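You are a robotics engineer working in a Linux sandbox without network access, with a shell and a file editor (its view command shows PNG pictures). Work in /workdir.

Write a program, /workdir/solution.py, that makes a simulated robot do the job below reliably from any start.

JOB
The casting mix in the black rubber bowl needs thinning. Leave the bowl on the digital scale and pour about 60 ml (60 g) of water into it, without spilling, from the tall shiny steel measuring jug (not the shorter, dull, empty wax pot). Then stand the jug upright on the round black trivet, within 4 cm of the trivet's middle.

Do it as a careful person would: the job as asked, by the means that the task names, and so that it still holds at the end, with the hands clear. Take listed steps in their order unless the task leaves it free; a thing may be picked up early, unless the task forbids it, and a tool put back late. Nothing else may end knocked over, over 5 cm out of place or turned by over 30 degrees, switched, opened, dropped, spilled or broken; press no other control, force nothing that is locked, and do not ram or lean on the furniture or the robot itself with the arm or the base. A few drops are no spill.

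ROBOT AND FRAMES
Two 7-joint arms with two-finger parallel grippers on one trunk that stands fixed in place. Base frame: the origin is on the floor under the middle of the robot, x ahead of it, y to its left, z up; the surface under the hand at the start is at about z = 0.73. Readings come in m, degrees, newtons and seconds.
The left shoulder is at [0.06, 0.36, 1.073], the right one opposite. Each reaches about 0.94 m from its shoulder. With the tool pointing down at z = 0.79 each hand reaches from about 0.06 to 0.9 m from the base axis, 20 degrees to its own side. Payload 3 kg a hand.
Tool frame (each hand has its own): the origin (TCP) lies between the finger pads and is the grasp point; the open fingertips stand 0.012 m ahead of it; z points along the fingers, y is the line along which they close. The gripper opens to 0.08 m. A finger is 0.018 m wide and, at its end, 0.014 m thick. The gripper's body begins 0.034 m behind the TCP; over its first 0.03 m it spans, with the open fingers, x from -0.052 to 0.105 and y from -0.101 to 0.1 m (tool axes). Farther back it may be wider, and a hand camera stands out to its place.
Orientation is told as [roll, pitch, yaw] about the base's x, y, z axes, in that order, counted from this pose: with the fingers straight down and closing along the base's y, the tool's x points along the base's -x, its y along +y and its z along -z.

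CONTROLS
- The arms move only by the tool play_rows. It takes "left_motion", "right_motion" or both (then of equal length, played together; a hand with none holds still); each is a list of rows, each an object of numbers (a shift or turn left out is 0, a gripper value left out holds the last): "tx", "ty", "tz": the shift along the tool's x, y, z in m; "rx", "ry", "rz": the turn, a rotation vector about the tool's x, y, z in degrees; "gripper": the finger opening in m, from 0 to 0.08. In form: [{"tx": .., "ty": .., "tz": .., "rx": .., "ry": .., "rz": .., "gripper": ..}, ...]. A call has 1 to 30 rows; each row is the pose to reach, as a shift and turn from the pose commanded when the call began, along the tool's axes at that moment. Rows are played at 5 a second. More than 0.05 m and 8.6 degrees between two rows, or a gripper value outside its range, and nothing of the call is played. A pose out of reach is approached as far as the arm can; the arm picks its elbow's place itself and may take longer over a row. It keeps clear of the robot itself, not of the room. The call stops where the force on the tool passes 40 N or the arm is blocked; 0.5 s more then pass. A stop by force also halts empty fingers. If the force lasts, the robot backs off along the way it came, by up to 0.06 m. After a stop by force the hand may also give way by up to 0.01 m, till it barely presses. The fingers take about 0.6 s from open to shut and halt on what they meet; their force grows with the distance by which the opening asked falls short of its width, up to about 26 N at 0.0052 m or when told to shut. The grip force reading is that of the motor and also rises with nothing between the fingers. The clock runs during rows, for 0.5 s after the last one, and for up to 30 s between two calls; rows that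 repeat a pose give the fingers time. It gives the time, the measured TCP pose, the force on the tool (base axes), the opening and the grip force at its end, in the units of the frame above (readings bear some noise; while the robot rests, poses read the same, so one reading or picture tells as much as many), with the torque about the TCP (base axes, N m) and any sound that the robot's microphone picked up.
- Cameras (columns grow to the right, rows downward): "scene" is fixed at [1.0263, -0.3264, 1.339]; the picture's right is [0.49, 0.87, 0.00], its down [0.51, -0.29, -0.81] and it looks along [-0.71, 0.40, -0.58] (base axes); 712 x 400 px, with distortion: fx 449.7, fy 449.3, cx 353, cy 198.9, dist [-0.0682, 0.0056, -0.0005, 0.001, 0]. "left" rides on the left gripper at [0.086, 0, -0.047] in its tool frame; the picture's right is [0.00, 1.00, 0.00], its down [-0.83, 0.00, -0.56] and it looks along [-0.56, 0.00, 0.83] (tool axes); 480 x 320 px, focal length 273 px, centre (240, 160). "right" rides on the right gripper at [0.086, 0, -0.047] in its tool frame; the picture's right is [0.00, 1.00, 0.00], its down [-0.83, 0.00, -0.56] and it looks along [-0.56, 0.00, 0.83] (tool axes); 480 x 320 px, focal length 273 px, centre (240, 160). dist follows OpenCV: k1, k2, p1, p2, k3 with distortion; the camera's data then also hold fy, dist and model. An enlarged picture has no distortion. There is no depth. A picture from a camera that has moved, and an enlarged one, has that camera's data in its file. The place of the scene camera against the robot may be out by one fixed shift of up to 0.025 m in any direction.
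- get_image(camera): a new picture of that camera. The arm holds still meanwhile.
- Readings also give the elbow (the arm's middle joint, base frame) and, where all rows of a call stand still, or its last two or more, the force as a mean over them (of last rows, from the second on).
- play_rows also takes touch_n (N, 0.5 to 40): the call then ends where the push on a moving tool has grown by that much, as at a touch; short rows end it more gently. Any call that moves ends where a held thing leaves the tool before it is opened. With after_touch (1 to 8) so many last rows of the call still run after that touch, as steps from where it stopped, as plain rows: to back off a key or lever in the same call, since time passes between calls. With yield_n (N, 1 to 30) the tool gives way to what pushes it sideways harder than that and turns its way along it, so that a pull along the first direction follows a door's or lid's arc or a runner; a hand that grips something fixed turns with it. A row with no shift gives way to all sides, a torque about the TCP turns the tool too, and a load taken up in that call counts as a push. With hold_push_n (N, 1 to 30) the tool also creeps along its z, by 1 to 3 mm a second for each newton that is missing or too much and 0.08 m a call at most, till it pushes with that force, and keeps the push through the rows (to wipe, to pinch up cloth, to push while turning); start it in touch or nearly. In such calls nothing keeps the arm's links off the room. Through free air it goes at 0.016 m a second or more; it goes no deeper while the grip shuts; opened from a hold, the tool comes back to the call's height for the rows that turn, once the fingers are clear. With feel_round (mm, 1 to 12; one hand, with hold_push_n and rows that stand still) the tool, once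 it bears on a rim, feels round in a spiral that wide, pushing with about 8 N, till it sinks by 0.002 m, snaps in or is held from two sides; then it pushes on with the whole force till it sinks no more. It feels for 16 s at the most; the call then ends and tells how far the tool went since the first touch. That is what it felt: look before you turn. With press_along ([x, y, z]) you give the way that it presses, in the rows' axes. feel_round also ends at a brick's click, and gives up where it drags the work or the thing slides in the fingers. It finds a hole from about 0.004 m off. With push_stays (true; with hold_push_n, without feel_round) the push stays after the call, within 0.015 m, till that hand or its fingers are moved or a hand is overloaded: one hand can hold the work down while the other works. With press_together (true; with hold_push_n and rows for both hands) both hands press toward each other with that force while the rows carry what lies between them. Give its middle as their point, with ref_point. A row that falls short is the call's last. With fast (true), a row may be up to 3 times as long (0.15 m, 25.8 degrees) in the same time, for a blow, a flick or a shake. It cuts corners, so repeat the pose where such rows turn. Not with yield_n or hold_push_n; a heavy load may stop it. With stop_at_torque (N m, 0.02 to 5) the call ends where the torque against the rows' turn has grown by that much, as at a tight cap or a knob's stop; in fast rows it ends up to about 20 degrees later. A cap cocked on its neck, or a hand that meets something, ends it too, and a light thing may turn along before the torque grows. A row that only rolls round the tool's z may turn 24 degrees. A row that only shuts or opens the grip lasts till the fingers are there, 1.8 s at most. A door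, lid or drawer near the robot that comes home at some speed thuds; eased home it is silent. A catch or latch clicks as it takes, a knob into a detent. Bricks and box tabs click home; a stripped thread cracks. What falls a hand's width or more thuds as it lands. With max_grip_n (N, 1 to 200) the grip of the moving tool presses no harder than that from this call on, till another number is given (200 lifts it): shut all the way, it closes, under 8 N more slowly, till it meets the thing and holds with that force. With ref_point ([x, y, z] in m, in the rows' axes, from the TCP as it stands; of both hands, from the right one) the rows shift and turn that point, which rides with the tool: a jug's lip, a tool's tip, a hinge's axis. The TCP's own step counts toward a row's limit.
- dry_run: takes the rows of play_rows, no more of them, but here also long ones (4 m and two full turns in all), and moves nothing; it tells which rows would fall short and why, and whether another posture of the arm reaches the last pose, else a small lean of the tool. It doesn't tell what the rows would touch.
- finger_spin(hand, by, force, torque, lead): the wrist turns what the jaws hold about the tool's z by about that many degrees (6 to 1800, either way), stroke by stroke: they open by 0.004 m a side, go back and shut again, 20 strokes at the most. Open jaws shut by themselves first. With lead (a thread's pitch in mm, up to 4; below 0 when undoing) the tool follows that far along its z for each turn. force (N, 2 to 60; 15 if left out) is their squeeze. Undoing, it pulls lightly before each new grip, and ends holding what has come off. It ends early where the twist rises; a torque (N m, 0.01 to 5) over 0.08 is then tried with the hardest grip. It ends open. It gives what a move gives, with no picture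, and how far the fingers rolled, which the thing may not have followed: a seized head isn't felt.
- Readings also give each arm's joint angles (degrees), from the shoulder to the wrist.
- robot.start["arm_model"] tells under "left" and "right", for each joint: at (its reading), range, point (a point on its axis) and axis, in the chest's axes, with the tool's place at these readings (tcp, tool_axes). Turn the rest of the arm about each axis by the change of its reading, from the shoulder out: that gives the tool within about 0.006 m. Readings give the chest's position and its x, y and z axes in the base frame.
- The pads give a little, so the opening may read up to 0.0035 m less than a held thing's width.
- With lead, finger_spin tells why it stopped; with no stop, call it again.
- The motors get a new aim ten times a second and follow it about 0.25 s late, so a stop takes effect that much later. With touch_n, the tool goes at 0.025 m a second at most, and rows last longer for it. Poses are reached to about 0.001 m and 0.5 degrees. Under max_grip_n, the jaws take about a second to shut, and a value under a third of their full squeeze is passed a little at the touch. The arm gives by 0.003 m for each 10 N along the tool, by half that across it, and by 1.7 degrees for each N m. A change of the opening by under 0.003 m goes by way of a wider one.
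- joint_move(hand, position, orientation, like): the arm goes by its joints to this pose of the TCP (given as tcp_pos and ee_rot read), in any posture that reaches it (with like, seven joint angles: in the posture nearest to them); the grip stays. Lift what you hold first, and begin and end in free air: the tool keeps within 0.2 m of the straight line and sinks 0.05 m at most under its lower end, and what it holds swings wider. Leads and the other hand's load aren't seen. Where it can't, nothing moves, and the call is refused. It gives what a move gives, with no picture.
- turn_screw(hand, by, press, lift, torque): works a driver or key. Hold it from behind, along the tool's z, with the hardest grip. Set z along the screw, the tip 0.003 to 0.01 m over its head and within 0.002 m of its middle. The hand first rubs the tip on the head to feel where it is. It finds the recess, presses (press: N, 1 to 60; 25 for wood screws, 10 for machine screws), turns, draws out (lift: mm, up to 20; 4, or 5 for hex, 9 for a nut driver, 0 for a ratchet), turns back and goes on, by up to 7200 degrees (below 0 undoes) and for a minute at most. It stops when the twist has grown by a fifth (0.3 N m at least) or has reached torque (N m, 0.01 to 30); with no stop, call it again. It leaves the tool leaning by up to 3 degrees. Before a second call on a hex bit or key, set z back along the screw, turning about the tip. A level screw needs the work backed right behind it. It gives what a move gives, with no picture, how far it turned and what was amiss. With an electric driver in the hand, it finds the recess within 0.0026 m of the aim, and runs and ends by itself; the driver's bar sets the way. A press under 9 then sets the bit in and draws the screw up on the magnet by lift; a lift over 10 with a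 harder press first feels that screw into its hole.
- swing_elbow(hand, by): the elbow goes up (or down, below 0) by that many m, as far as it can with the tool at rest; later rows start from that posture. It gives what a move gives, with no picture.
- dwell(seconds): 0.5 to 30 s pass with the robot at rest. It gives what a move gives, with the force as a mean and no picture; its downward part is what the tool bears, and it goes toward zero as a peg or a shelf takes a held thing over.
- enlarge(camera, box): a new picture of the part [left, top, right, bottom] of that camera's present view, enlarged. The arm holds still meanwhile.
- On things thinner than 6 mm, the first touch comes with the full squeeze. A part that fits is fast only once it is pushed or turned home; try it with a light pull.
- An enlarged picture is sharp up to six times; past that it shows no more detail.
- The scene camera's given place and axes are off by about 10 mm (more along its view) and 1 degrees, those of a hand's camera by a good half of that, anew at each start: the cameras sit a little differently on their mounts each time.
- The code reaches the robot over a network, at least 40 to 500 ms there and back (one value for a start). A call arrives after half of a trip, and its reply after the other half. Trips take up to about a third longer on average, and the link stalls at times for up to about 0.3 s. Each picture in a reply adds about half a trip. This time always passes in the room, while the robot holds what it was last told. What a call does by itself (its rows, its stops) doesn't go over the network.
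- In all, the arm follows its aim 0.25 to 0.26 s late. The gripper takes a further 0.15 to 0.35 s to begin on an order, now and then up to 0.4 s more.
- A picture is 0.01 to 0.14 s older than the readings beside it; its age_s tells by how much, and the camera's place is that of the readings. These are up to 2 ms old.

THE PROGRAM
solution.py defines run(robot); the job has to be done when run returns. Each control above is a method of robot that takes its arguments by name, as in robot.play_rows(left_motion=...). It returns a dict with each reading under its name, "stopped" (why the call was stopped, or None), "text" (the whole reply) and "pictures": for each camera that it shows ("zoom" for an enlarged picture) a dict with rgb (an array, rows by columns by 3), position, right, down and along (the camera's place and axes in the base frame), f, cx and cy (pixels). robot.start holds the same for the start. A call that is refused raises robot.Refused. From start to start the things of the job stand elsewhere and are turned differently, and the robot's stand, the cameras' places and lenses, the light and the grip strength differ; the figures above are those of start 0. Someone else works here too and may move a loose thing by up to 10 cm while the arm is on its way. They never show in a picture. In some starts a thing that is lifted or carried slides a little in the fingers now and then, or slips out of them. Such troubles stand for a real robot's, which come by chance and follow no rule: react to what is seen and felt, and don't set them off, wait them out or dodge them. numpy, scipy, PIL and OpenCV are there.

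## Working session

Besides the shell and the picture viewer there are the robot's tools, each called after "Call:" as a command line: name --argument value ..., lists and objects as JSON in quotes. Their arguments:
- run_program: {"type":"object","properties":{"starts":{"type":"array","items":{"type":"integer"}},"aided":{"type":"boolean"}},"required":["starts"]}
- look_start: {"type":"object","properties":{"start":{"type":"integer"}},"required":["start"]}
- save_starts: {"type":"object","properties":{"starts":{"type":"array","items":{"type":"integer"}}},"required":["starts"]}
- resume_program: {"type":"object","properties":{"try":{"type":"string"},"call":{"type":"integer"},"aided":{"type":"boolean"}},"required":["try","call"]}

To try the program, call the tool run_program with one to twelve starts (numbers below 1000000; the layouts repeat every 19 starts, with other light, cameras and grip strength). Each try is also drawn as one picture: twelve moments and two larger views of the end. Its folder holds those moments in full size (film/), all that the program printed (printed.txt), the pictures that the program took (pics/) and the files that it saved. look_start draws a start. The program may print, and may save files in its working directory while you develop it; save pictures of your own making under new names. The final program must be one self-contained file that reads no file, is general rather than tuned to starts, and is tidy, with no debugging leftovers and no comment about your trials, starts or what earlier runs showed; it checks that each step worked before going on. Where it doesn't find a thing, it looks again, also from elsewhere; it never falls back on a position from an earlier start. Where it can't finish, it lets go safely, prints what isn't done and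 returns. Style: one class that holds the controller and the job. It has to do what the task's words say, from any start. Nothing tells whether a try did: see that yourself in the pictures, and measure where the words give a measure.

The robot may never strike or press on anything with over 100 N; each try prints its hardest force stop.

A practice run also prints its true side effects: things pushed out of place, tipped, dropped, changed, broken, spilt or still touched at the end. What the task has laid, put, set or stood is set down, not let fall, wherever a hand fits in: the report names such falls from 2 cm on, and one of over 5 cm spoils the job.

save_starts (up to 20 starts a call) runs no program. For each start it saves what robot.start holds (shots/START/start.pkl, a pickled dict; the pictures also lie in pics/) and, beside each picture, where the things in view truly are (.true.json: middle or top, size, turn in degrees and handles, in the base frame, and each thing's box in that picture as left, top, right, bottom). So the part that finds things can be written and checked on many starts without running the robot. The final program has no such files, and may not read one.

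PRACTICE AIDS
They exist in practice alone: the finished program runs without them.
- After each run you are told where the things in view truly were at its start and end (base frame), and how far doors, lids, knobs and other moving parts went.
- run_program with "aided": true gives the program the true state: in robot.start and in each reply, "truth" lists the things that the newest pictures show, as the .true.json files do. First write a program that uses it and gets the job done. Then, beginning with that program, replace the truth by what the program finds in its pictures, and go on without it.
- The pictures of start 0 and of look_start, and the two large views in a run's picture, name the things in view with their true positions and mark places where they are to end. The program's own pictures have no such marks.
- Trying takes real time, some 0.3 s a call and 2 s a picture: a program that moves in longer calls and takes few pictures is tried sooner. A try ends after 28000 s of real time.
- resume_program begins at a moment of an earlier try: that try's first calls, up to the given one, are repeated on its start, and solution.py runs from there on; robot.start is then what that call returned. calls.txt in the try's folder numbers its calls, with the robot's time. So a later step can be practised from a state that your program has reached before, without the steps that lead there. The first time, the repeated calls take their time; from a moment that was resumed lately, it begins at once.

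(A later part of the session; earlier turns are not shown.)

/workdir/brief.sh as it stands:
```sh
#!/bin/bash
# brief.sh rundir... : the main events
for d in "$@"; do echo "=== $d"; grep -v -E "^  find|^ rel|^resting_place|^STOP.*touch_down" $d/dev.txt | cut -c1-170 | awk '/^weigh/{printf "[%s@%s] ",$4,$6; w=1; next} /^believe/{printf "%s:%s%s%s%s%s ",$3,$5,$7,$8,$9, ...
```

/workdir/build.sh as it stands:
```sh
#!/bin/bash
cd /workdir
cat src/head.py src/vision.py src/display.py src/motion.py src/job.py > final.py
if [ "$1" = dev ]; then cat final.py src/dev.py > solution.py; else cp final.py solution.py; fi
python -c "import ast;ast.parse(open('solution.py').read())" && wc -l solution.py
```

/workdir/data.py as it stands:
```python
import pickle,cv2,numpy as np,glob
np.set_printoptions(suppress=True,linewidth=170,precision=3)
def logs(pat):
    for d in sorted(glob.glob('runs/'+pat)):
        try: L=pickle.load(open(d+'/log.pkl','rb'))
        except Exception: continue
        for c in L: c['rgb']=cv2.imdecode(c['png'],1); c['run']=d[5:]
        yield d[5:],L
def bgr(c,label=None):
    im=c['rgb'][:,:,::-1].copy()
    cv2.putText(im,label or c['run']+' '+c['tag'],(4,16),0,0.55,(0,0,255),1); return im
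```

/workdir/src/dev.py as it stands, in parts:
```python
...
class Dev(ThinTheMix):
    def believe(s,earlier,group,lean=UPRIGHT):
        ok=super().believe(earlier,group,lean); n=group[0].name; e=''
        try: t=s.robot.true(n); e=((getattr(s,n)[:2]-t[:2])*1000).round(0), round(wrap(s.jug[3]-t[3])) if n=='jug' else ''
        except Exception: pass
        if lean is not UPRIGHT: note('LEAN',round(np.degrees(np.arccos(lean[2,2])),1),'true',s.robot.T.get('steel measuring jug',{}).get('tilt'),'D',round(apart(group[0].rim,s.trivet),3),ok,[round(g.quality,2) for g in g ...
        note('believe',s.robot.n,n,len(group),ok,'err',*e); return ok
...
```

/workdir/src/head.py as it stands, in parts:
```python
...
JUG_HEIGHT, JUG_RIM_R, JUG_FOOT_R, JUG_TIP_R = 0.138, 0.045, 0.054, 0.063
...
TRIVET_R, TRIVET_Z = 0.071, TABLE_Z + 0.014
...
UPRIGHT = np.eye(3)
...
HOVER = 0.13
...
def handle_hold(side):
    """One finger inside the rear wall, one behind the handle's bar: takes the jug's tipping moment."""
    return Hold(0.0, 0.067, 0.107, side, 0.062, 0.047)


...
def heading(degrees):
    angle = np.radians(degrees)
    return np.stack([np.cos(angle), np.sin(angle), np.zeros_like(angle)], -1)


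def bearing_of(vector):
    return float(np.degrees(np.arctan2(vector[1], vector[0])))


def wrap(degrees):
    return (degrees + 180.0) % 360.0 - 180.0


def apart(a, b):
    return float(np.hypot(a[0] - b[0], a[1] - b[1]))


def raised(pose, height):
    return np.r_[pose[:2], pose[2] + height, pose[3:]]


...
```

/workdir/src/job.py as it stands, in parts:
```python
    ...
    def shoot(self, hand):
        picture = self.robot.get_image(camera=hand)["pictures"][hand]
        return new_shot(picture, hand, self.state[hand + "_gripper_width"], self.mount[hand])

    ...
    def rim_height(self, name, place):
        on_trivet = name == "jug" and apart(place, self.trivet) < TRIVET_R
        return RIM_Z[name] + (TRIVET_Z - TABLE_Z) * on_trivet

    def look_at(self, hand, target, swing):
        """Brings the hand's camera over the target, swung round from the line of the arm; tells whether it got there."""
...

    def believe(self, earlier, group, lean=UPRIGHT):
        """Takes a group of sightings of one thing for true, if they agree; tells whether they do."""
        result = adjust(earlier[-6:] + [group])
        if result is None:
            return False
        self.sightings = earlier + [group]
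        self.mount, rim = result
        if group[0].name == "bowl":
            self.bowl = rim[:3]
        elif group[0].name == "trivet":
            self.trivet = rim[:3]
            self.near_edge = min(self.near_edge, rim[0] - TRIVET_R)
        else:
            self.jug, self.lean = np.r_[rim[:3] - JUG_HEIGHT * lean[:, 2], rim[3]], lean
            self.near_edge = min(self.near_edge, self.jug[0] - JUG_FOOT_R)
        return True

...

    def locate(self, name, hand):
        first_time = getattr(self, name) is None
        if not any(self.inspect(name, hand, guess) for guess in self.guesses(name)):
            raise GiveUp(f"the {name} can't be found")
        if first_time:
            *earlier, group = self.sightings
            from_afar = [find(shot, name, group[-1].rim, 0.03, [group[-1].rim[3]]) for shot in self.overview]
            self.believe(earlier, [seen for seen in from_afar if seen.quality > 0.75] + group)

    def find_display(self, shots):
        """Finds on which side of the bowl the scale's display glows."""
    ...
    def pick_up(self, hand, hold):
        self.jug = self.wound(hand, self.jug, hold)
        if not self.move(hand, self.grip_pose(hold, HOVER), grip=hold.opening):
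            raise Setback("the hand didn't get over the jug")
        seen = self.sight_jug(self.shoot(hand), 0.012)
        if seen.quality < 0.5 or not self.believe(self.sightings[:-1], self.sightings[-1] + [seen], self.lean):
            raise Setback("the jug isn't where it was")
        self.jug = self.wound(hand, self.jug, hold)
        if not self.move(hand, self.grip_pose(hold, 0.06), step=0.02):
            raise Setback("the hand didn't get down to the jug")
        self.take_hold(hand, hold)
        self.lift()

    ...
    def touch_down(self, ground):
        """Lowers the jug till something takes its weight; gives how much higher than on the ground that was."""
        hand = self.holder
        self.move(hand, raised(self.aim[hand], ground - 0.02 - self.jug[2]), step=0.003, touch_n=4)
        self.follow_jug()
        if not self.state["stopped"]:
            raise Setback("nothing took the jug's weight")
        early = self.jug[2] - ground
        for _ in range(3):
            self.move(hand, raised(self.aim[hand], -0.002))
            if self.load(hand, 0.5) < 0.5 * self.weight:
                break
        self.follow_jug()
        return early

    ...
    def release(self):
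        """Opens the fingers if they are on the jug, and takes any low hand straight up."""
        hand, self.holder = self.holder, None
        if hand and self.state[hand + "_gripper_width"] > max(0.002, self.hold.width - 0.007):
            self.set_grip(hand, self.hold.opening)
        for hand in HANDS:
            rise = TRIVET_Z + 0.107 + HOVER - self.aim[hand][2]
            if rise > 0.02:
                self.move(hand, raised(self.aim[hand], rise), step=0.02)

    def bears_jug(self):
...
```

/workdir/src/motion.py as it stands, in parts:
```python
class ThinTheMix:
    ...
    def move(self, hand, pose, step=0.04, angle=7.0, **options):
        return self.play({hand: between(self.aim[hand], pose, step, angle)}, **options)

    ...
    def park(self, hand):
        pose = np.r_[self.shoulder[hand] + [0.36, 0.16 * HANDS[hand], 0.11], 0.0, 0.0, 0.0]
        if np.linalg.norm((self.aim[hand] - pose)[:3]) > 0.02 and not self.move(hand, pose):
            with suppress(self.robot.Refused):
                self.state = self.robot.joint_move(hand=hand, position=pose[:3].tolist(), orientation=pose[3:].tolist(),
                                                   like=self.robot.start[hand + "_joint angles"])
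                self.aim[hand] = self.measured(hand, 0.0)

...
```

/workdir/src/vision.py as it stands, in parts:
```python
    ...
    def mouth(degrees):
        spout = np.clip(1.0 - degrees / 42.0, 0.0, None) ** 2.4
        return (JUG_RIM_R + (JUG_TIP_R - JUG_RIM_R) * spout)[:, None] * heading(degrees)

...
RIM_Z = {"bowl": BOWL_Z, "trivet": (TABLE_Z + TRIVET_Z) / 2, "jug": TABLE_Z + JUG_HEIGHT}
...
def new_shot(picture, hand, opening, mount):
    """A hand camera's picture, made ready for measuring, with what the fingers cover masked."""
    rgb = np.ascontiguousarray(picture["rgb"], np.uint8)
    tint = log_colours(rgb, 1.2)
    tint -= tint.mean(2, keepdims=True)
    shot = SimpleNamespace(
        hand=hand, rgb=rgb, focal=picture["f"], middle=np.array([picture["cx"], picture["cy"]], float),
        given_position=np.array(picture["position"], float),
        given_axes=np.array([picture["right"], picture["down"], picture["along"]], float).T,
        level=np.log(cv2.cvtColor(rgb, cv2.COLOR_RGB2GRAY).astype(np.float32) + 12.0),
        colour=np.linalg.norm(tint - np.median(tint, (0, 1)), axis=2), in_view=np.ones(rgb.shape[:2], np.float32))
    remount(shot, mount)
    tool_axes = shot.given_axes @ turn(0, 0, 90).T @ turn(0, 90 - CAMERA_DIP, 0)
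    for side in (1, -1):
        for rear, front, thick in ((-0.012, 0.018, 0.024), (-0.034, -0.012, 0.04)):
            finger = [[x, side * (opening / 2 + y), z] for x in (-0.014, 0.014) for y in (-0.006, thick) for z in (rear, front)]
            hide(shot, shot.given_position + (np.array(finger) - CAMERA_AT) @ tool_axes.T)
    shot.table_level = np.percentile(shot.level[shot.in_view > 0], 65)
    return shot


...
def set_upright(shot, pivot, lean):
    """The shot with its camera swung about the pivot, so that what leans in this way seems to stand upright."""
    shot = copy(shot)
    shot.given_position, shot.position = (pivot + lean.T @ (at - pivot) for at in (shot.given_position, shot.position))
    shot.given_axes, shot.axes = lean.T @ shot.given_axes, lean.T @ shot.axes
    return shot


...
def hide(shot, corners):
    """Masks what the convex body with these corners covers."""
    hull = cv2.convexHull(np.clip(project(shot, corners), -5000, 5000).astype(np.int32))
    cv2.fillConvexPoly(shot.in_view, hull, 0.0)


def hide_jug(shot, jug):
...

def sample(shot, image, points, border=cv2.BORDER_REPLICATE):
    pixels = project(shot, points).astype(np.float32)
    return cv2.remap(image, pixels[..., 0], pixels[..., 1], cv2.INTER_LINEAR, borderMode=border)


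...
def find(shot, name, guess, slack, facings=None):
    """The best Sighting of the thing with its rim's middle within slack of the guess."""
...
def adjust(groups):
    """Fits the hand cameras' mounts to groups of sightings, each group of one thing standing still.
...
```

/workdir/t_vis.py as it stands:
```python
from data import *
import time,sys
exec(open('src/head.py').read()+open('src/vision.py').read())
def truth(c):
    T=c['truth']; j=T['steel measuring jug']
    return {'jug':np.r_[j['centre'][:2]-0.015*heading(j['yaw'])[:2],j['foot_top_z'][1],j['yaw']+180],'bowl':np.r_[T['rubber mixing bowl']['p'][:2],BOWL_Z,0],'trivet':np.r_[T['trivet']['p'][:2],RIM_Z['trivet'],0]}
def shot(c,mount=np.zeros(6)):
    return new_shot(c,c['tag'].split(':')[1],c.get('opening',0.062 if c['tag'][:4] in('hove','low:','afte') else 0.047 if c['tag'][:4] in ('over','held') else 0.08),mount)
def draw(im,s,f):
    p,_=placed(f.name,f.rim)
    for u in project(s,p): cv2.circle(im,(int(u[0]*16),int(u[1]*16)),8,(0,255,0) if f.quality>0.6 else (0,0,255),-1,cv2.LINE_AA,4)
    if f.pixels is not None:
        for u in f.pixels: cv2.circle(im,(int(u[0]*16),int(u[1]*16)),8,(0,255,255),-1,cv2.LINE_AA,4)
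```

View /workdir/v/lean.png

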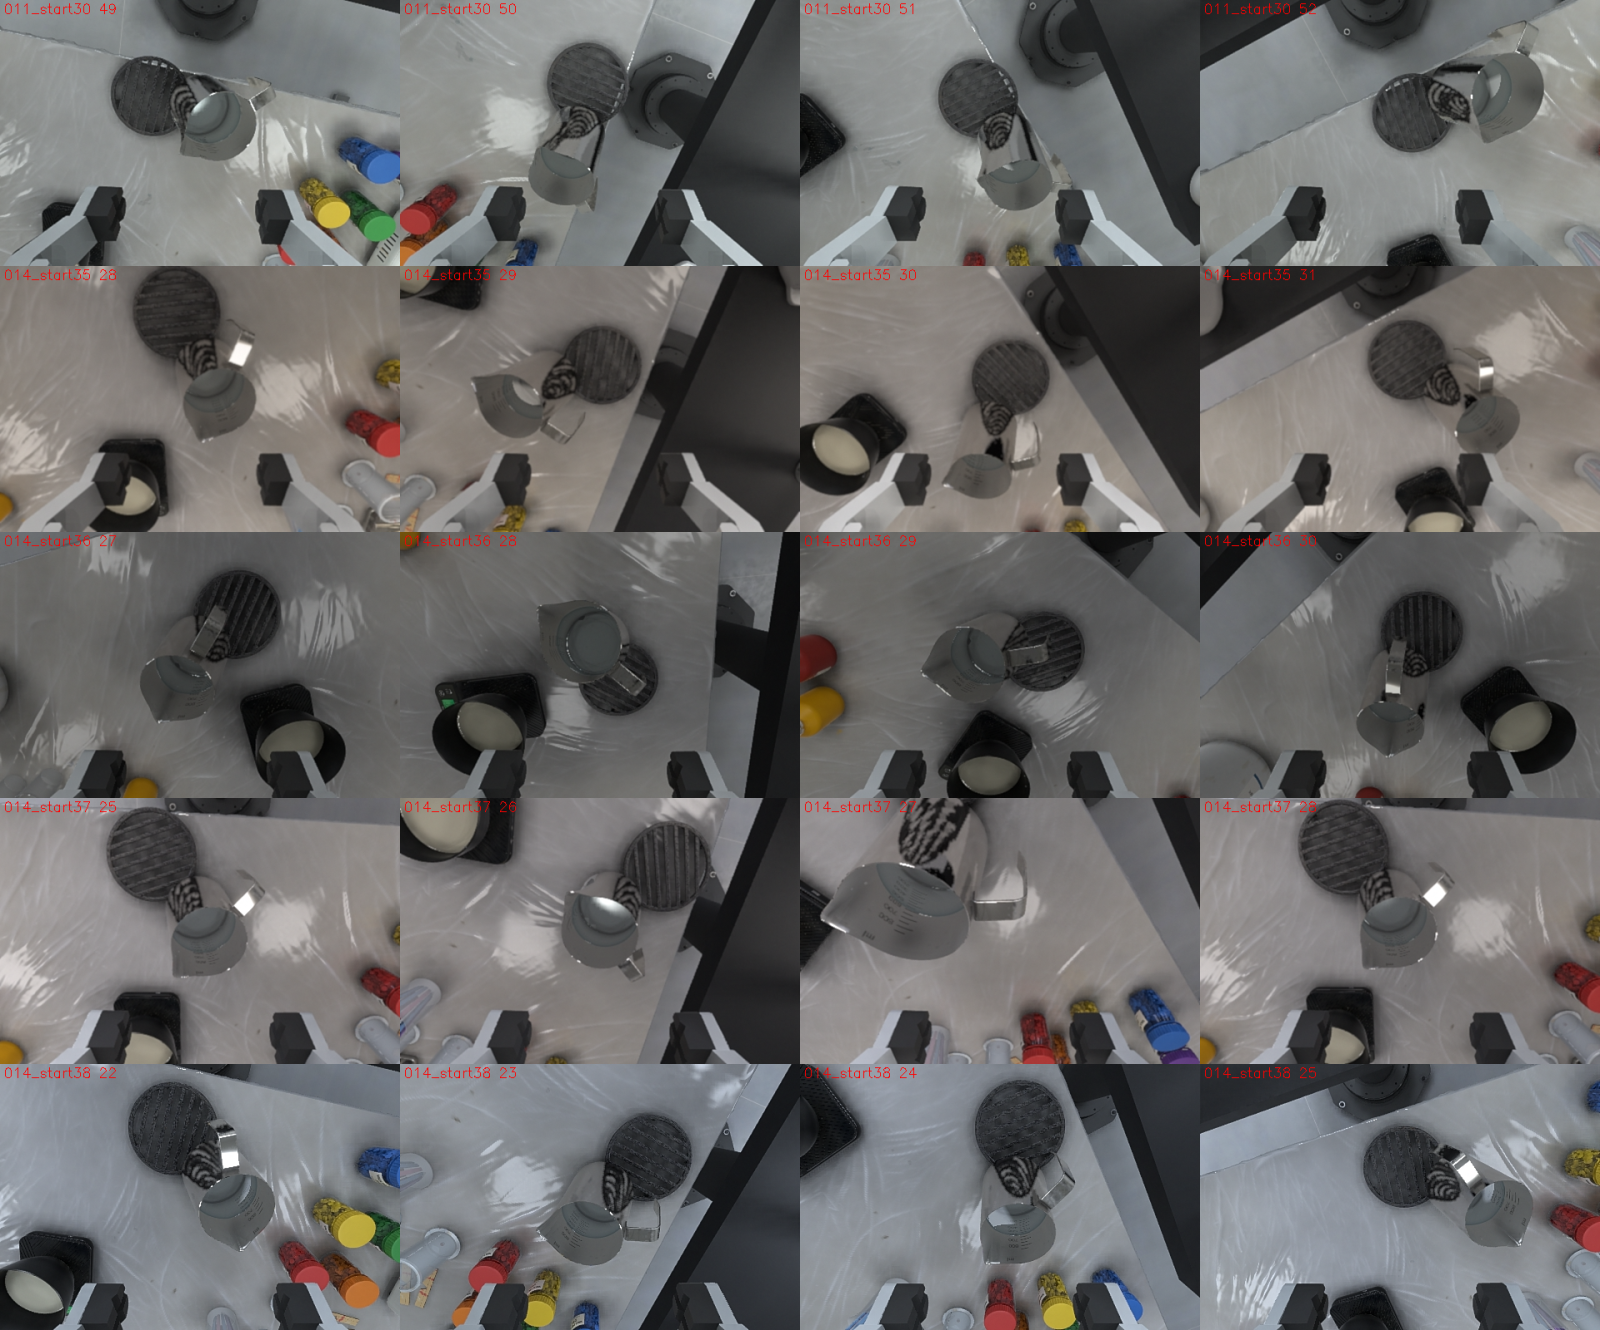

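```bash
cd /workdir && cat > t5.py <<'E'
from t_vis import *
def hide_ring(shot, trivet):
    around = heading(np.arange(0.0, 360.1, 15.0))
    for a, b in zip(around, around[1:]):
        hide(shot, trivet + np.array([radius * side for radius in (TRIVET_R - 0.011, TRIVET_R + 0.006) for side in (a, b)]))
def lean_at(trivet,rim):
    D=apart(rim,trivet); angle=np.interp(D,[0.108,0.116,0.125,0.143],[14,12,10,7.5])
    return Rotation.from_rotvec(angle * heading(bearing_of(rim[:3] - trivet) + 90.0), degrees=True).as_matrix()
def leaning(shot,trivet,guess):
    out=[]
    for b in range(0,360,20):
        m=np.r_[trivet[:2]+0.122*heading(b)[:2],RIM_Z['jug']+0.008]
        if apart(m,guess)>0.11: continue
        out.append(find(set_upright(shot,m,lean_at(trivet,m)),'jug',m,0.022))
    return max(out,key=quality_of,default=None)
if __name__=='__main__':
  for pat in ['011_start30','014_start3[5-8]']:
   for run,L in logs(pat):
    n=0
    for i,c in enumerate(L):
        j=c['truth'].get('steel measuring jug')
        if c['zoom'] or j is None or j.get('tilt',0)<2 or 'inspect' not in c['path']: continue
        n+=1
        if n>4: break
        t=np.r_[c['truth']['trivet']['p'][:2],RIM_Z['trivet']]
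        ax=np.array(j['centre'])-0.015*heading(j['yaw']); rim=ax+0.069*np.sin(np.radians(j['tilt']))*heading(bearing_of(ax-t))
        s=shot(c,c['mount']); hide_ring(s,t); g=np.r_[c['jug'][:2],RIM_Z['jug']]
        t0=time.time(); u=find(s,'jug',g,0.11); t1=time.time(); l=leaning(s,t,g); t2=time.time()
        print(run,i,j['tilt'],'D %.3f'%apart(rim,t),'upright q%.2f'%u.quality,((u.rim[:2]-rim[:2])*1000).round(),'lean q%.2f'%l.quality,((l.rim[:2]-rim[:2])*1000).round(),round(wrap(l.rim[3]-j['yaw']-180)),'t %.1f %.1f'%(t1-t0,t2-t1))
E
python t5.py
```

```text
011_start30 49 13 D 0.119 upright q0.54 [ 3. -5.] lean q0.73 [ 1. -3.] -2 t 1.3 4.7
011_start30 50 13 D 0.119 upright q0.33 [ -94. -126.] lean q0.57 [ 1. -3.] -1 t 1.2 4.5
011_start30 51 13 D 0.119 upright q0.52 [ 4. -6.] lean q0.81 [ 1. -4.] 1 t 1.2 4.5
011_start30 52 13 D 0.119 upright q0.48 [ 6. -2.] lean q0.75 [ 1. -3.] -1 t 1.2 4.5
014_start35 28 11 D 0.125 upright q0.61 [-0. -0.] lean q0.82 [ 0. -1.] 0 t 1.2 3.8
014_start35 29 11 D 0.125 upright q0.48 [-1.  3.] lean q0.70 [-0.  1.] -3 t 1.2 3.7
014_start35 30 11 D 0.125 upright q0.46 [-36. -35.] lean q0.73 [-0.  1.] -4 t 1.2 3.6
014_start35 31 11 D 0.125 upright q0.58 [2. 4.] lean q0.77 [0. 0.] -177 t 1.1 3.8
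014_start36 27 14 D 0.114 upright q0.42 [-0.  3.] lean q0.65 [-0.  1.] 0 t 1.2 4.5
014_start36 28 14 D 0.114 upright q0.53 [-15.  -1.] lean q0.69 [0. 1.] -1 t 1.2 4.6
014_start36 29 14 D 0.114 upright q0.38 [-8. -1.] lean q0.64 [-0.  1.] -1 t 1.2 4.6
014_start36 30 14 D 0.114 upright q0.37 [ 4. -7.] lean q0.73 [-0.  2.] 0 t 1.2 4.5
014_start37 25 9 D 0.131 upright q0.67 [ 2. -1.] lean q0.83 [1. 0.] -1 t 1.2 3.8
014_start37 26 9 D 0.131 upright q0.60 [-1.  1.] lean q0.80 [1. 0.] 0 t 1.2 3.9
014_start37 28 9 D 0.131 upright q0.80 [ 1. -1.] lean q0.72 [ 1. -0.] -1 t 1.2 3.8
014_start37 29 9 D 0.131 upright q0.59 [-0.  1.] lean q0.74 [ 1. -0.] 0 t 1.2 4.0
014_start38 22 12 D 0.121 upright q0.46 [-2. -3.] lean q0.84 [-2. -2.] 0 t 1.2 5.1
014_start38 23 12 D 0.121 upright q0.54 [-4. -0.] lean q0.79 [-1. -2.] -2 t 1.2 5.4
014_start38 24 12 D 0.121 upright q0.50 [-3. -4.] lean q0.79 [-1. -2.] -1 t 1.3 5.3
014_start38 25 12 D 0.121 upright q0.52 [-4. -3.] lean q0.88 [-3. -1.] 0 t 1.4 5.6
```

```bash
cd /workdir && python - <<'E'
import re
def sub(f,a,b):
    s=open(f).read(); assert s.count(a)==1,(f,a,s.count(a)); open(f,'w').write(s.replace(a,b))
sub('src/vision.py','hand=hand, rgb=rgb, focal=picture["f"],','hand=hand, rgb=rgb, lean=UPRIGHT, focal=picture["f"],')
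sub('src/vision.py','''    shot.given_axes, shot.axes = lean.T @ shot.given_axes, lean.T @ shot.axes
''','''    shot.given_axes, shot.axes, shot.lean = lean.T @ shot.given_axes, lean.T @ shot.axes, lean
''')
sub('src/vision.py','''def sample(shot, image''','''def hide_trivet_edge(shot, trivet):
    """Masks the trivet's edge, which from close above looks as wide as the jug's mouth."""
    around = heading(np.arange(0.0, 361.0, 15.0))
    for sector in zip(around, around[1:]):
        hide(shot, trivet + np.array([radius * way for radius in (TRIVET_R - 0.011, TRIVET_R + 0.006) for way in sector]))


def sample(shot, image''')
s=open('src/job.py').read()
a=s.index('    def believe(self'); b=s.index('    def locate(self')
s=s[:a]+'''    def believe(self, earlier, group):
        """Takes a group of sightings of one thing for true, if they agree; tells whether they do."""
        result = adjust(earlier[-6:] + [group])
        if result is None:
            return False
        self.sightings = earlier + [group]
        self.mount, rim = result
        if group[0].name == "bowl":
            self.bowl = rim[:3]
        elif group[0].name == "trivet":
            self.trivet = rim[:3]
            self.near_edge = min(self.near_edge, rim[0] - TRIVET_R)
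        else:
            self.lean = group[0].shot.lean
            self.jug = np.r_[rim[:3] - JUG_HEIGHT * self.lean[:, 2], rim[3]]
            self.near_edge = min(self.near_edge, self.jug[0] - JUG_FOOT_R)
        return True

    def sight_leaning(self, shot, near, slack):
        """The Sighting of a jug that has one side of its foot up on the trivet's edge, and its rim near this place."""
        angle = np.interp(apart(near, self.trivet), [0.108, 0.125, 0.143], [14.0, 10.5, 7.5])
        lean = Rotation.from_rotvec(angle * heading(bearing_of(near[:3] - self.trivet) + 90.0), degrees=True).as_matrix()
        rim = np.r_[near[:2], RIM_Z["jug"] + 0.008]
        return find(set_upright(shot, rim, lean), "jug", rim, slack)

    def search(self, name, shot, target):
        """The thing's best Sighting in this picture: at the target, or else round about it."""
        if name == "jug":
            hide_trivet_edge(shot, self.trivet)
        elif self.jug is not None:
            hide_jug(shot, self.jug)
        seen = find(shot, name, target, 0.03)
        if seen.quality < 0.7:
            seen = max(seen, find(shot, name, target, 0.11), key=quality_of)
        if seen.quality < 0.7 and name == "jug":
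            spots = [spot for spot in self.trivet + 0.122 * heading(np.arange(0.0, 360.0, 20.0)) if apart(spot, target) < 0.11]
            seen = max([seen] + [self.sight_leaning(shot, spot, 0.022) for spot in spots], key=quality_of)
        return seen._replace(shot=shot)

    def believe_pair(self, pair):
        """Believes two sightings that agree; a jug by the trivet's edge is taken as upright or leaning, as fits better."""
        rim = max(pair, key=quality_of).rim
        if pair[0].name == "jug" and 0.1 < apart(rim, self.trivet) < 0.145:
            upright = [find(seen.shot, "jug", np.r_[rim[:2], RIM_Z["jug"]], 0.015) for seen in pair]
            leaning = [self.sight_leaning(seen.shot, rim, 0.015) for seen in pair]
            pair = max(upright, leaning, key=lambda group: sum(map(quality_of, group)))
        return min(map(quality_of, pair)) > 0.55 and self.believe(self.sightings, pair)

    def inspect(self, name, hand, guess):
        """Measures the thing near the guess from two sides; tells whether it is there."""
        self.park(self.watcher if hand == self.pourer else self.pourer)
        sightings, shots = [], []
        for swing in (-40, 60, 10, -70, 85, 35):
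            target = np.r_[guess[:2], self.rim_height(name, guess)]
            if len(shots) - len(sightings) == 3 or not self.look_at(hand, target, swing):
                continue
            shots.append(self.shoot(hand))
            seen = self.search(name, shots[-1], target)
            if seen.quality < 0.55:
                continue
            agreed = any(self.believe_pair([other, seen]) for other in reversed(sightings))
            if agreed and (name != "bowl" or self.find_display(shots)):
                return True
            sightings.append(seen)
            guess = max(sightings, key=quality_of).rim
        return False

'''+s[b:]
open('src/job.py','w').write(s)
sub('src/job.py','self.sightings[-1] + [seen], self.lean):','self.sightings[-1] + [seen]):')
sub('src/job.py','''            rise = TRIVET_Z + 0.107 + HOVER - self.aim[hand][2]
            if rise > 0.02:
                self.move(hand, raised(self.aim[hand], rise), step=0.02)
''','''            for _ in range(3):
                rise = TRIVET_Z + handle_hold(1).height + HOVER - self.aim[hand][2]
                if rise < 0.02 or self.move(hand, raised(self.aim[hand], rise), step=0.02):
                    break
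''')
sub('src/dev.py','''    def believe(s,earlier,group,lean=UPRIGHT):
        ok=super().believe(earlier,group,lean);''','''    def believe(s,earlier,group):
        lean=group[0].shot.lean; ok=super().believe(earlier,group);''')
E
./build.sh dev
```

```text
1236 solution.py
```

Call:
run_program --starts '[35,36,37,38]' --aided true

```text
start 35: the program ran to its end; ended at 234 s after 137 calls; force stops 0; side effects: none; picture: runs/015_start35/film.png
truly, at the start (base frame, m): steel measuring jug middle [0.514, 0.029, 0.799], turned 99.0 degrees; rubber mixing bowl middle [0.628, -0.154, 0.803], turned 92.0 degrees; trivet top [0.331, -0.07, 0.744], turned -83.0 degrees; red jar lid middle [0.515, 0.28, 0.812], turned 70.0 degrees; yellow jar lid middle [0.42, 0.315, 0.812], turned 65.0 degrees; orange jar lid middle [0.525, 0.37, 0.812], turned 82.0 degrees; stirring stick middle [0.678, 0.181, 0.804], turned -81.0 degrees; stirring stick middle [0.679, 0.194, 0.804], turned -110.0 degrees; stirring stick middle [0.683, 0.168, 0.804], turned -52.0 degrees; stirring stick middle [0.688, 0.207, 0.804], turned -142.0 degrees; stirring stick middle [0.695, 0.159, 0.804], turned -22.0 degrees; wax pellet jar middle [0.515, 0.28, 0.773], turned 70.0 degrees; stirring stick middle [0.701, 0.212, 0.804], turned -172.0 degrees; stirring stick middle [0.709, 0.157, 0.804], turned 7.0 degrees; stirring stick middle [0.715, 0.211, 0.804], turned 159.0 degrees; stirring stick middle [0.722, 0.162, 0.804], turned 37.0 degrees
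truly, at the end (base frame, m): steel measuring jug middle [0.321, -0.056, 0.813], turned 139.0 degrees; rubber mixing bowl middle [0.628, -0.154, 0.803], turned 92.0 degrees; wax pouring pot middle [0.507, 0.6, 0.848], turned 55.0 degrees; purple jar lid middle [0.33, 0.45, 0.812], turned 80.0 degrees; green jar lid middle [0.43, 0.405, 0.812], turned 90.0 degrees; pail handle middle [0.336, -0.733, 0.849], turned to 122.0 degrees (shut 122.0, open 0.0); orange jar lid middle [0.525, 0.37, 0.812], turned 82.0 degrees; blue jar lid middle [0.32, 0.36, 0.812], turned 75.0 degrees; powder pail middle [0.4, -0.71, 0.825], turned 110.0 degrees; red pigment cap middle [0.645, -0.515, 0.825], turned 125.0 degrees; yellow jar lid middle [0.42, 0.315, 0.812], turned 65.0 degrees; wax melter plug middle [0.309, 0.725, 0.822], turned 90.0 degrees; wax melter middle [0.505, 0.585, 0.764], turned 90.0 degrees; wax pellet jar middle [0.33, 0.45, 0.773], turned 80.0 degrees; wax pellet jar middle [0.43, 0.405, 0.773], turned 90.0 degrees; red jar lid middle [0.515, 0.28, 0.812], turned 70.0 degrees
truly, parts that move: tare button slides from 0 (shut) to 1 (open) mm: -0 at the start, -0 to -0 on the way, -0 at the end; unit button slides from 0 (shut) to 1 (open) mm: -0 at the start, -0 to -0 on the way, -0 at the end; power button slides from 0 (shut) to 1 (open) mm: -0 at the start, -0 to -0 on the way, -0 at the end; timer button slides from 0 (shut) to 1 (open) mm: -0 at the start, -0 to -0 on the way, -0 at the end; pail handle turns from 122 (shut) to 0 (open) degrees: 122 at the start, 122 to 122 on the way, 122 at the end
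Starting afresh: the jug no longer hangs in the hand.
Starting afresh: the jug no longer hangs in the hand.
The scale shows 59.9 g of water added.

start 36: the program ran to its end; ended at 233 s after 117 calls; force stops 0; side effects: none; picture: runs/015_start36/film.png
truly, at the start (base frame, m): steel measuring jug middle [0.409, 0.231, 0.799], turned 179.0 degrees; rubber mixing bowl middle [0.678, -0.054, 0.803], turned 92.0 degrees; trivet top [0.466, -0.089, 0.744], turned -35.0 degrees; red jar lid middle [0.565, 0.38, 0.812], turned 70.0 degrees; yellow jar lid middle [0.47, 0.415, 0.812], turned 65.0 degrees; orange jar lid middle [0.575, 0.47, 0.812], turned 82.0 degrees; wax pellet jar middle [0.565, 0.38, 0.773], turned 70.0 degrees; blue jar lid middle [0.37, 0.46, 0.812], turned 75.0 degrees; wax pellet jar middle [0.47, 0.415, 0.773], turned 65.0 degrees; green jar lid middle [0.48, 0.505, 0.812], turned 90.0 degrees; stirring stick middle [0.728, 0.281, 0.804], turned -81.0 degrees; stirring stick middle [0.729, 0.295, 0.804], turned -110.0 degrees; stirring stick middle [0.733, 0.268, 0.804], turned -52.0 degrees; trivet middle [0.466, -0.089, 0.737], turned -35.0 degrees; stirring stick middle [0.738, 0.307, 0.804], turned -142.0 degrees; stirring stick middle [0.745, 0.26, 0.804], turned -22.0 degrees
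truly, at the end (base frame, m): steel measuring jug middle [0.454, -0.077, 0.813], turned 135.0 degrees; rubber mixing bowl middle [0.678, -0.054, 0.803], turned 92.0 degrees; pail handle middle [0.386, -0.633, 0.849], turned to 122.0 degrees (shut 122.0, open 0.0); purple jar lid middle [0.38, 0.55, 0.812], turned 80.0 degrees; green jar lid middle [0.48, 0.505, 0.812], turned 90.0 degrees; blue jar lid middle [0.37, 0.46, 0.812], turned 75.0 degrees; yellow jar lid middle [0.47, 0.415, 0.812], turned 65.0 degrees; powder pail middle [0.45, -0.61, 0.825], turned 110.0 degrees; orange jar lid middle [0.575, 0.47, 0.812], turned 82.0 degrees; wax pouring pot middle [0.557, 0.7, 0.848], turned 55.0 degrees; red jar lid middle [0.565, 0.38, 0.812], turned 70.0 degrees; wax pellet jar middle [0.38, 0.55, 0.773], turned 80.0 degrees; wax pellet jar middle [0.48, 0.505, 0.773], turned 90.0 degrees; wax pellet jar middle [0.37, 0.46, 0.773], turned 75.0 degrees; wax pellet jar middle [0.47, 0.415, 0.773], turned 65.0 degrees; wax pellet jar middle [0.575, 0.47, 0.773], turned 82.0 degrees
truly, parts that move: tare button slides from 0 (shut) to 1 (open) mm: -0 at the start, -0 to -0 on the way, -0 at the end; unit button slides from 0 (shut) to 1 (open) mm: -0 at the start, -0 to -0 on the way, -0 at the end; power button slides from 0 (shut) to 1 (open) mm: -0 at the start, -0 to -0 on the way, -0 at the end; timer button slides from 0 (shut) to 1 (open) mm: -0 at the start, -0 to -0 on the way, -0 at the end; pail handle turns from 122 (shut) to 0 (open) degrees: 122 at the start, 122 to 122 on the way, 122 at the end
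MOVED steel measuring jug [ 0.488 -0.152  0.813] [ 0.496 -0.167  0.813] stand_on_trivet/release
Starting afresh: fake.
Starting afresh: the jug no longer hangs in the hand.
The scale shows 60.9 g of water added.

start 37: the program ran to its end; ended at 283 s after 135 calls; force stops 0; side effects: none; picture: runs/015_start37/film.png
truly, at the start (base frame, m): steel measuring jug middle [0.406, 0.124, 0.799], turned -75.0 degrees; rubber mixing bowl middle [0.628, -0.154, 0.803], turned 92.0 degrees; trivet top [0.31, -0.145, 0.744], turned -70.0 degrees; red jar lid middle [0.515, 0.28, 0.812], turned 70.0 degrees; yellow jar lid middle [0.42, 0.315, 0.812], turned 65.0 degrees; orange jar lid middle [0.525, 0.37, 0.812], turned 82.0 degrees; stirring stick middle [0.678, 0.181, 0.804], turned -81.0 degrees; wax pellet jar middle [0.515, 0.28, 0.773], turned 70.0 degrees; stirring stick middle [0.679, 0.195, 0.804], turned -110.0 degrees; stirring stick middle [0.683, 0.168, 0.804], turned -52.0 degrees; stirring stick middle [0.688, 0.207, 0.804], turned -142.0 degrees; stirring stick middle [0.695, 0.16, 0.804], turned -22.0 degrees; stirring stick middle [0.701, 0.212, 0.804], turned -172.0 degrees; stirring stick middle [0.708, 0.157, 0.804], turned 7.0 degrees; wax pellet jar middle [0.42, 0.315, 0.773], turned 65.0 degrees; green jar lid middle [0.43, 0.405, 0.812], turned 90.0 degrees
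truly, at the end (base frame, m): steel measuring jug middle [0.3, -0.137, 0.813], turned 137.0 degrees; rubber mixing bowl middle [0.628, -0.154, 0.803], turned 92.0 degrees; wax pouring pot middle [0.507, 0.6, 0.848], turned 55.0 degrees; green jar lid middle [0.43, 0.405, 0.812], turned 90.0 degrees; purple jar lid middle [0.33, 0.45, 0.812], turned 80.0 degrees; pail handle middle [0.336, -0.733, 0.849], turned to 122.0 degrees (shut 122.0, open 0.0); orange jar lid middle [0.525, 0.37, 0.812], turned 82.0 degrees; blue jar lid middle [0.32, 0.36, 0.812], turned 75.0 degrees; powder pail middle [0.4, -0.71, 0.825], turned 110.0 degrees; red pigment cap middle [0.645, -0.515, 0.825], turned 125.0 degrees; yellow jar lid middle [0.42, 0.315, 0.812], turned 65.0 degrees; wax melter plug middle [0.309, 0.725, 0.822], turned 90.0 degrees; wax pellet jar middle [0.43, 0.405, 0.773], turned 90.0 degrees; wax pellet jar middle [0.33, 0.45, 0.773], turned 80.0 degrees; wax melter middle [0.505, 0.585, 0.764], turned 90.0 degrees; red jar lid middle [0.515, 0.28, 0.812], turned 70.0 degrees
truly, parts that move: unit button slides from 0 (shut) to 1 (open) mm: -0 at the start, -0 to -0 on the way, -0 at the end; tare button slides from 0 (shut) to 1 (open) mm: -0 at the start, -0 to -0 on the way, -0 at the end; timer button slides from 0 (shut) to 1 (open) mm: -0 at the start, -0 to -0 on the way, -0 at the end; power button slides from 0 (shut) to 1 (open) mm: -0 at the start, -0 to -0 on the way, -0 at the end; pail handle turns from 122 (shut) to 0 (open) degrees: 122 at the start, 122 to 122 on the way, 122 at the end
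Starting afresh: the jug no longer hangs in the hand.
Starting afresh: fake.
The scale shows 60.2 g of water added.

start 38: the program ran to its end; ended at 222 s after 108 calls; force stops 0; side effects: none; picture: runs/015_start38/film.png
truly, at the start (base frame, m): steel measuring jug middle [0.527, 0.014, 0.799], turned -178.0 degrees; rubber mixing bowl middle [0.628, -0.154, 0.803], turned 92.0 degrees; trivet top [0.337, 0.019, 0.744], turned 174.0 degrees; red jar lid middle [0.515, 0.28, 0.812], turned 70.0 degrees; stirring stick middle [0.678, 0.181, 0.804], turned -81.0 degrees; stirring stick middle [0.683, 0.168, 0.804], turned -52.0 degrees; stirring stick middle [0.679, 0.194, 0.804], turned -110.0 degrees; stirring stick middle [0.695, 0.159, 0.804], turned -22.0 degrees; stirring stick middle [0.688, 0.207, 0.804], turned -142.0 degrees; stirring stick middle [0.709, 0.157, 0.804], turned 7.0 degrees; stirring stick middle [0.701, 0.212, 0.804], turned -172.0 degrees; yellow jar lid middle [0.42, 0.315, 0.812], turned 65.0 degrees; stirring stick middle [0.722, 0.162, 0.804], turned 37.0 degrees; stirring stick middle [0.715, 0.211, 0.804], turned 159.0 degrees; stirring stick middle [0.731, 0.175, 0.804], turned 69.0 degrees; stirring stick middle [0.726, 0.203, 0.804], turned 130.0 degrees
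truly, at the end (base frame, m): steel measuring jug middle [0.323, 0.014, 0.813], turned -159.0 degrees; rubber mixing bowl middle [0.628, -0.154, 0.803], turned 92.0 degrees; purple jar lid middle [0.33, 0.45, 0.812], turned 80.0 degrees; green jar lid middle [0.43, 0.405, 0.812], turned 90.0 degrees; pail handle middle [0.336, -0.733, 0.849], turned to 122.0 degrees (shut 122.0, open 0.0); orange jar lid middle [0.525, 0.37, 0.812], turned 82.0 degrees; blue jar lid middle [0.32, 0.36, 0.812], turned 75.0 degrees; powder pail middle [0.4, -0.71, 0.825], turned 110.0 degrees; red pigment cap middle [0.645, -0.515, 0.825], turned 125.0 degrees; yellow jar lid middle [0.42, 0.315, 0.812], turned 65.0 degrees; wax melter middle [0.505, 0.585, 0.764], turned 90.0 degrees; wax pellet jar middle [0.33, 0.45, 0.773], turned 80.0 degrees; wax pellet jar middle [0.43, 0.405, 0.773], turned 90.0 degrees; red jar lid middle [0.515, 0.28, 0.812], turned 70.0 degrees
truly, parts that move: tare button slides from 0 (shut) to 1 (open) mm: -0 at the start, -0 to -0 on the way, -0 at the end; unit button slides from 0 (shut) to 1 (open) mm: -0 at the start, -0 to -0 on the way, -0 at the end; power button slides from 0 (shut) to 1 (open) mm: -0 at the start, -0 to -0 on the way, -0 at the end; timer button slides from 0 (shut) to 1 (open) mm: -0 at the start, -0 to -0 on the way, -0 at the end; pail handle turns from 122 (shut) to 0 (open) degrees: 122 at the start, 122 to 122 on the way, 122 at the end
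MOVED steel measuring jug [0.39  0.083 0.814] [0.393 0.097 0.808] stand_on_trivet/release/set_grip
MOVED steel measuring jug [0.393 0.097 0.808] [0.382 0.102 0.81 ] stand_on_trivet/release
Starting afresh: fake.
The scale shows 60.1 g of water added.
```

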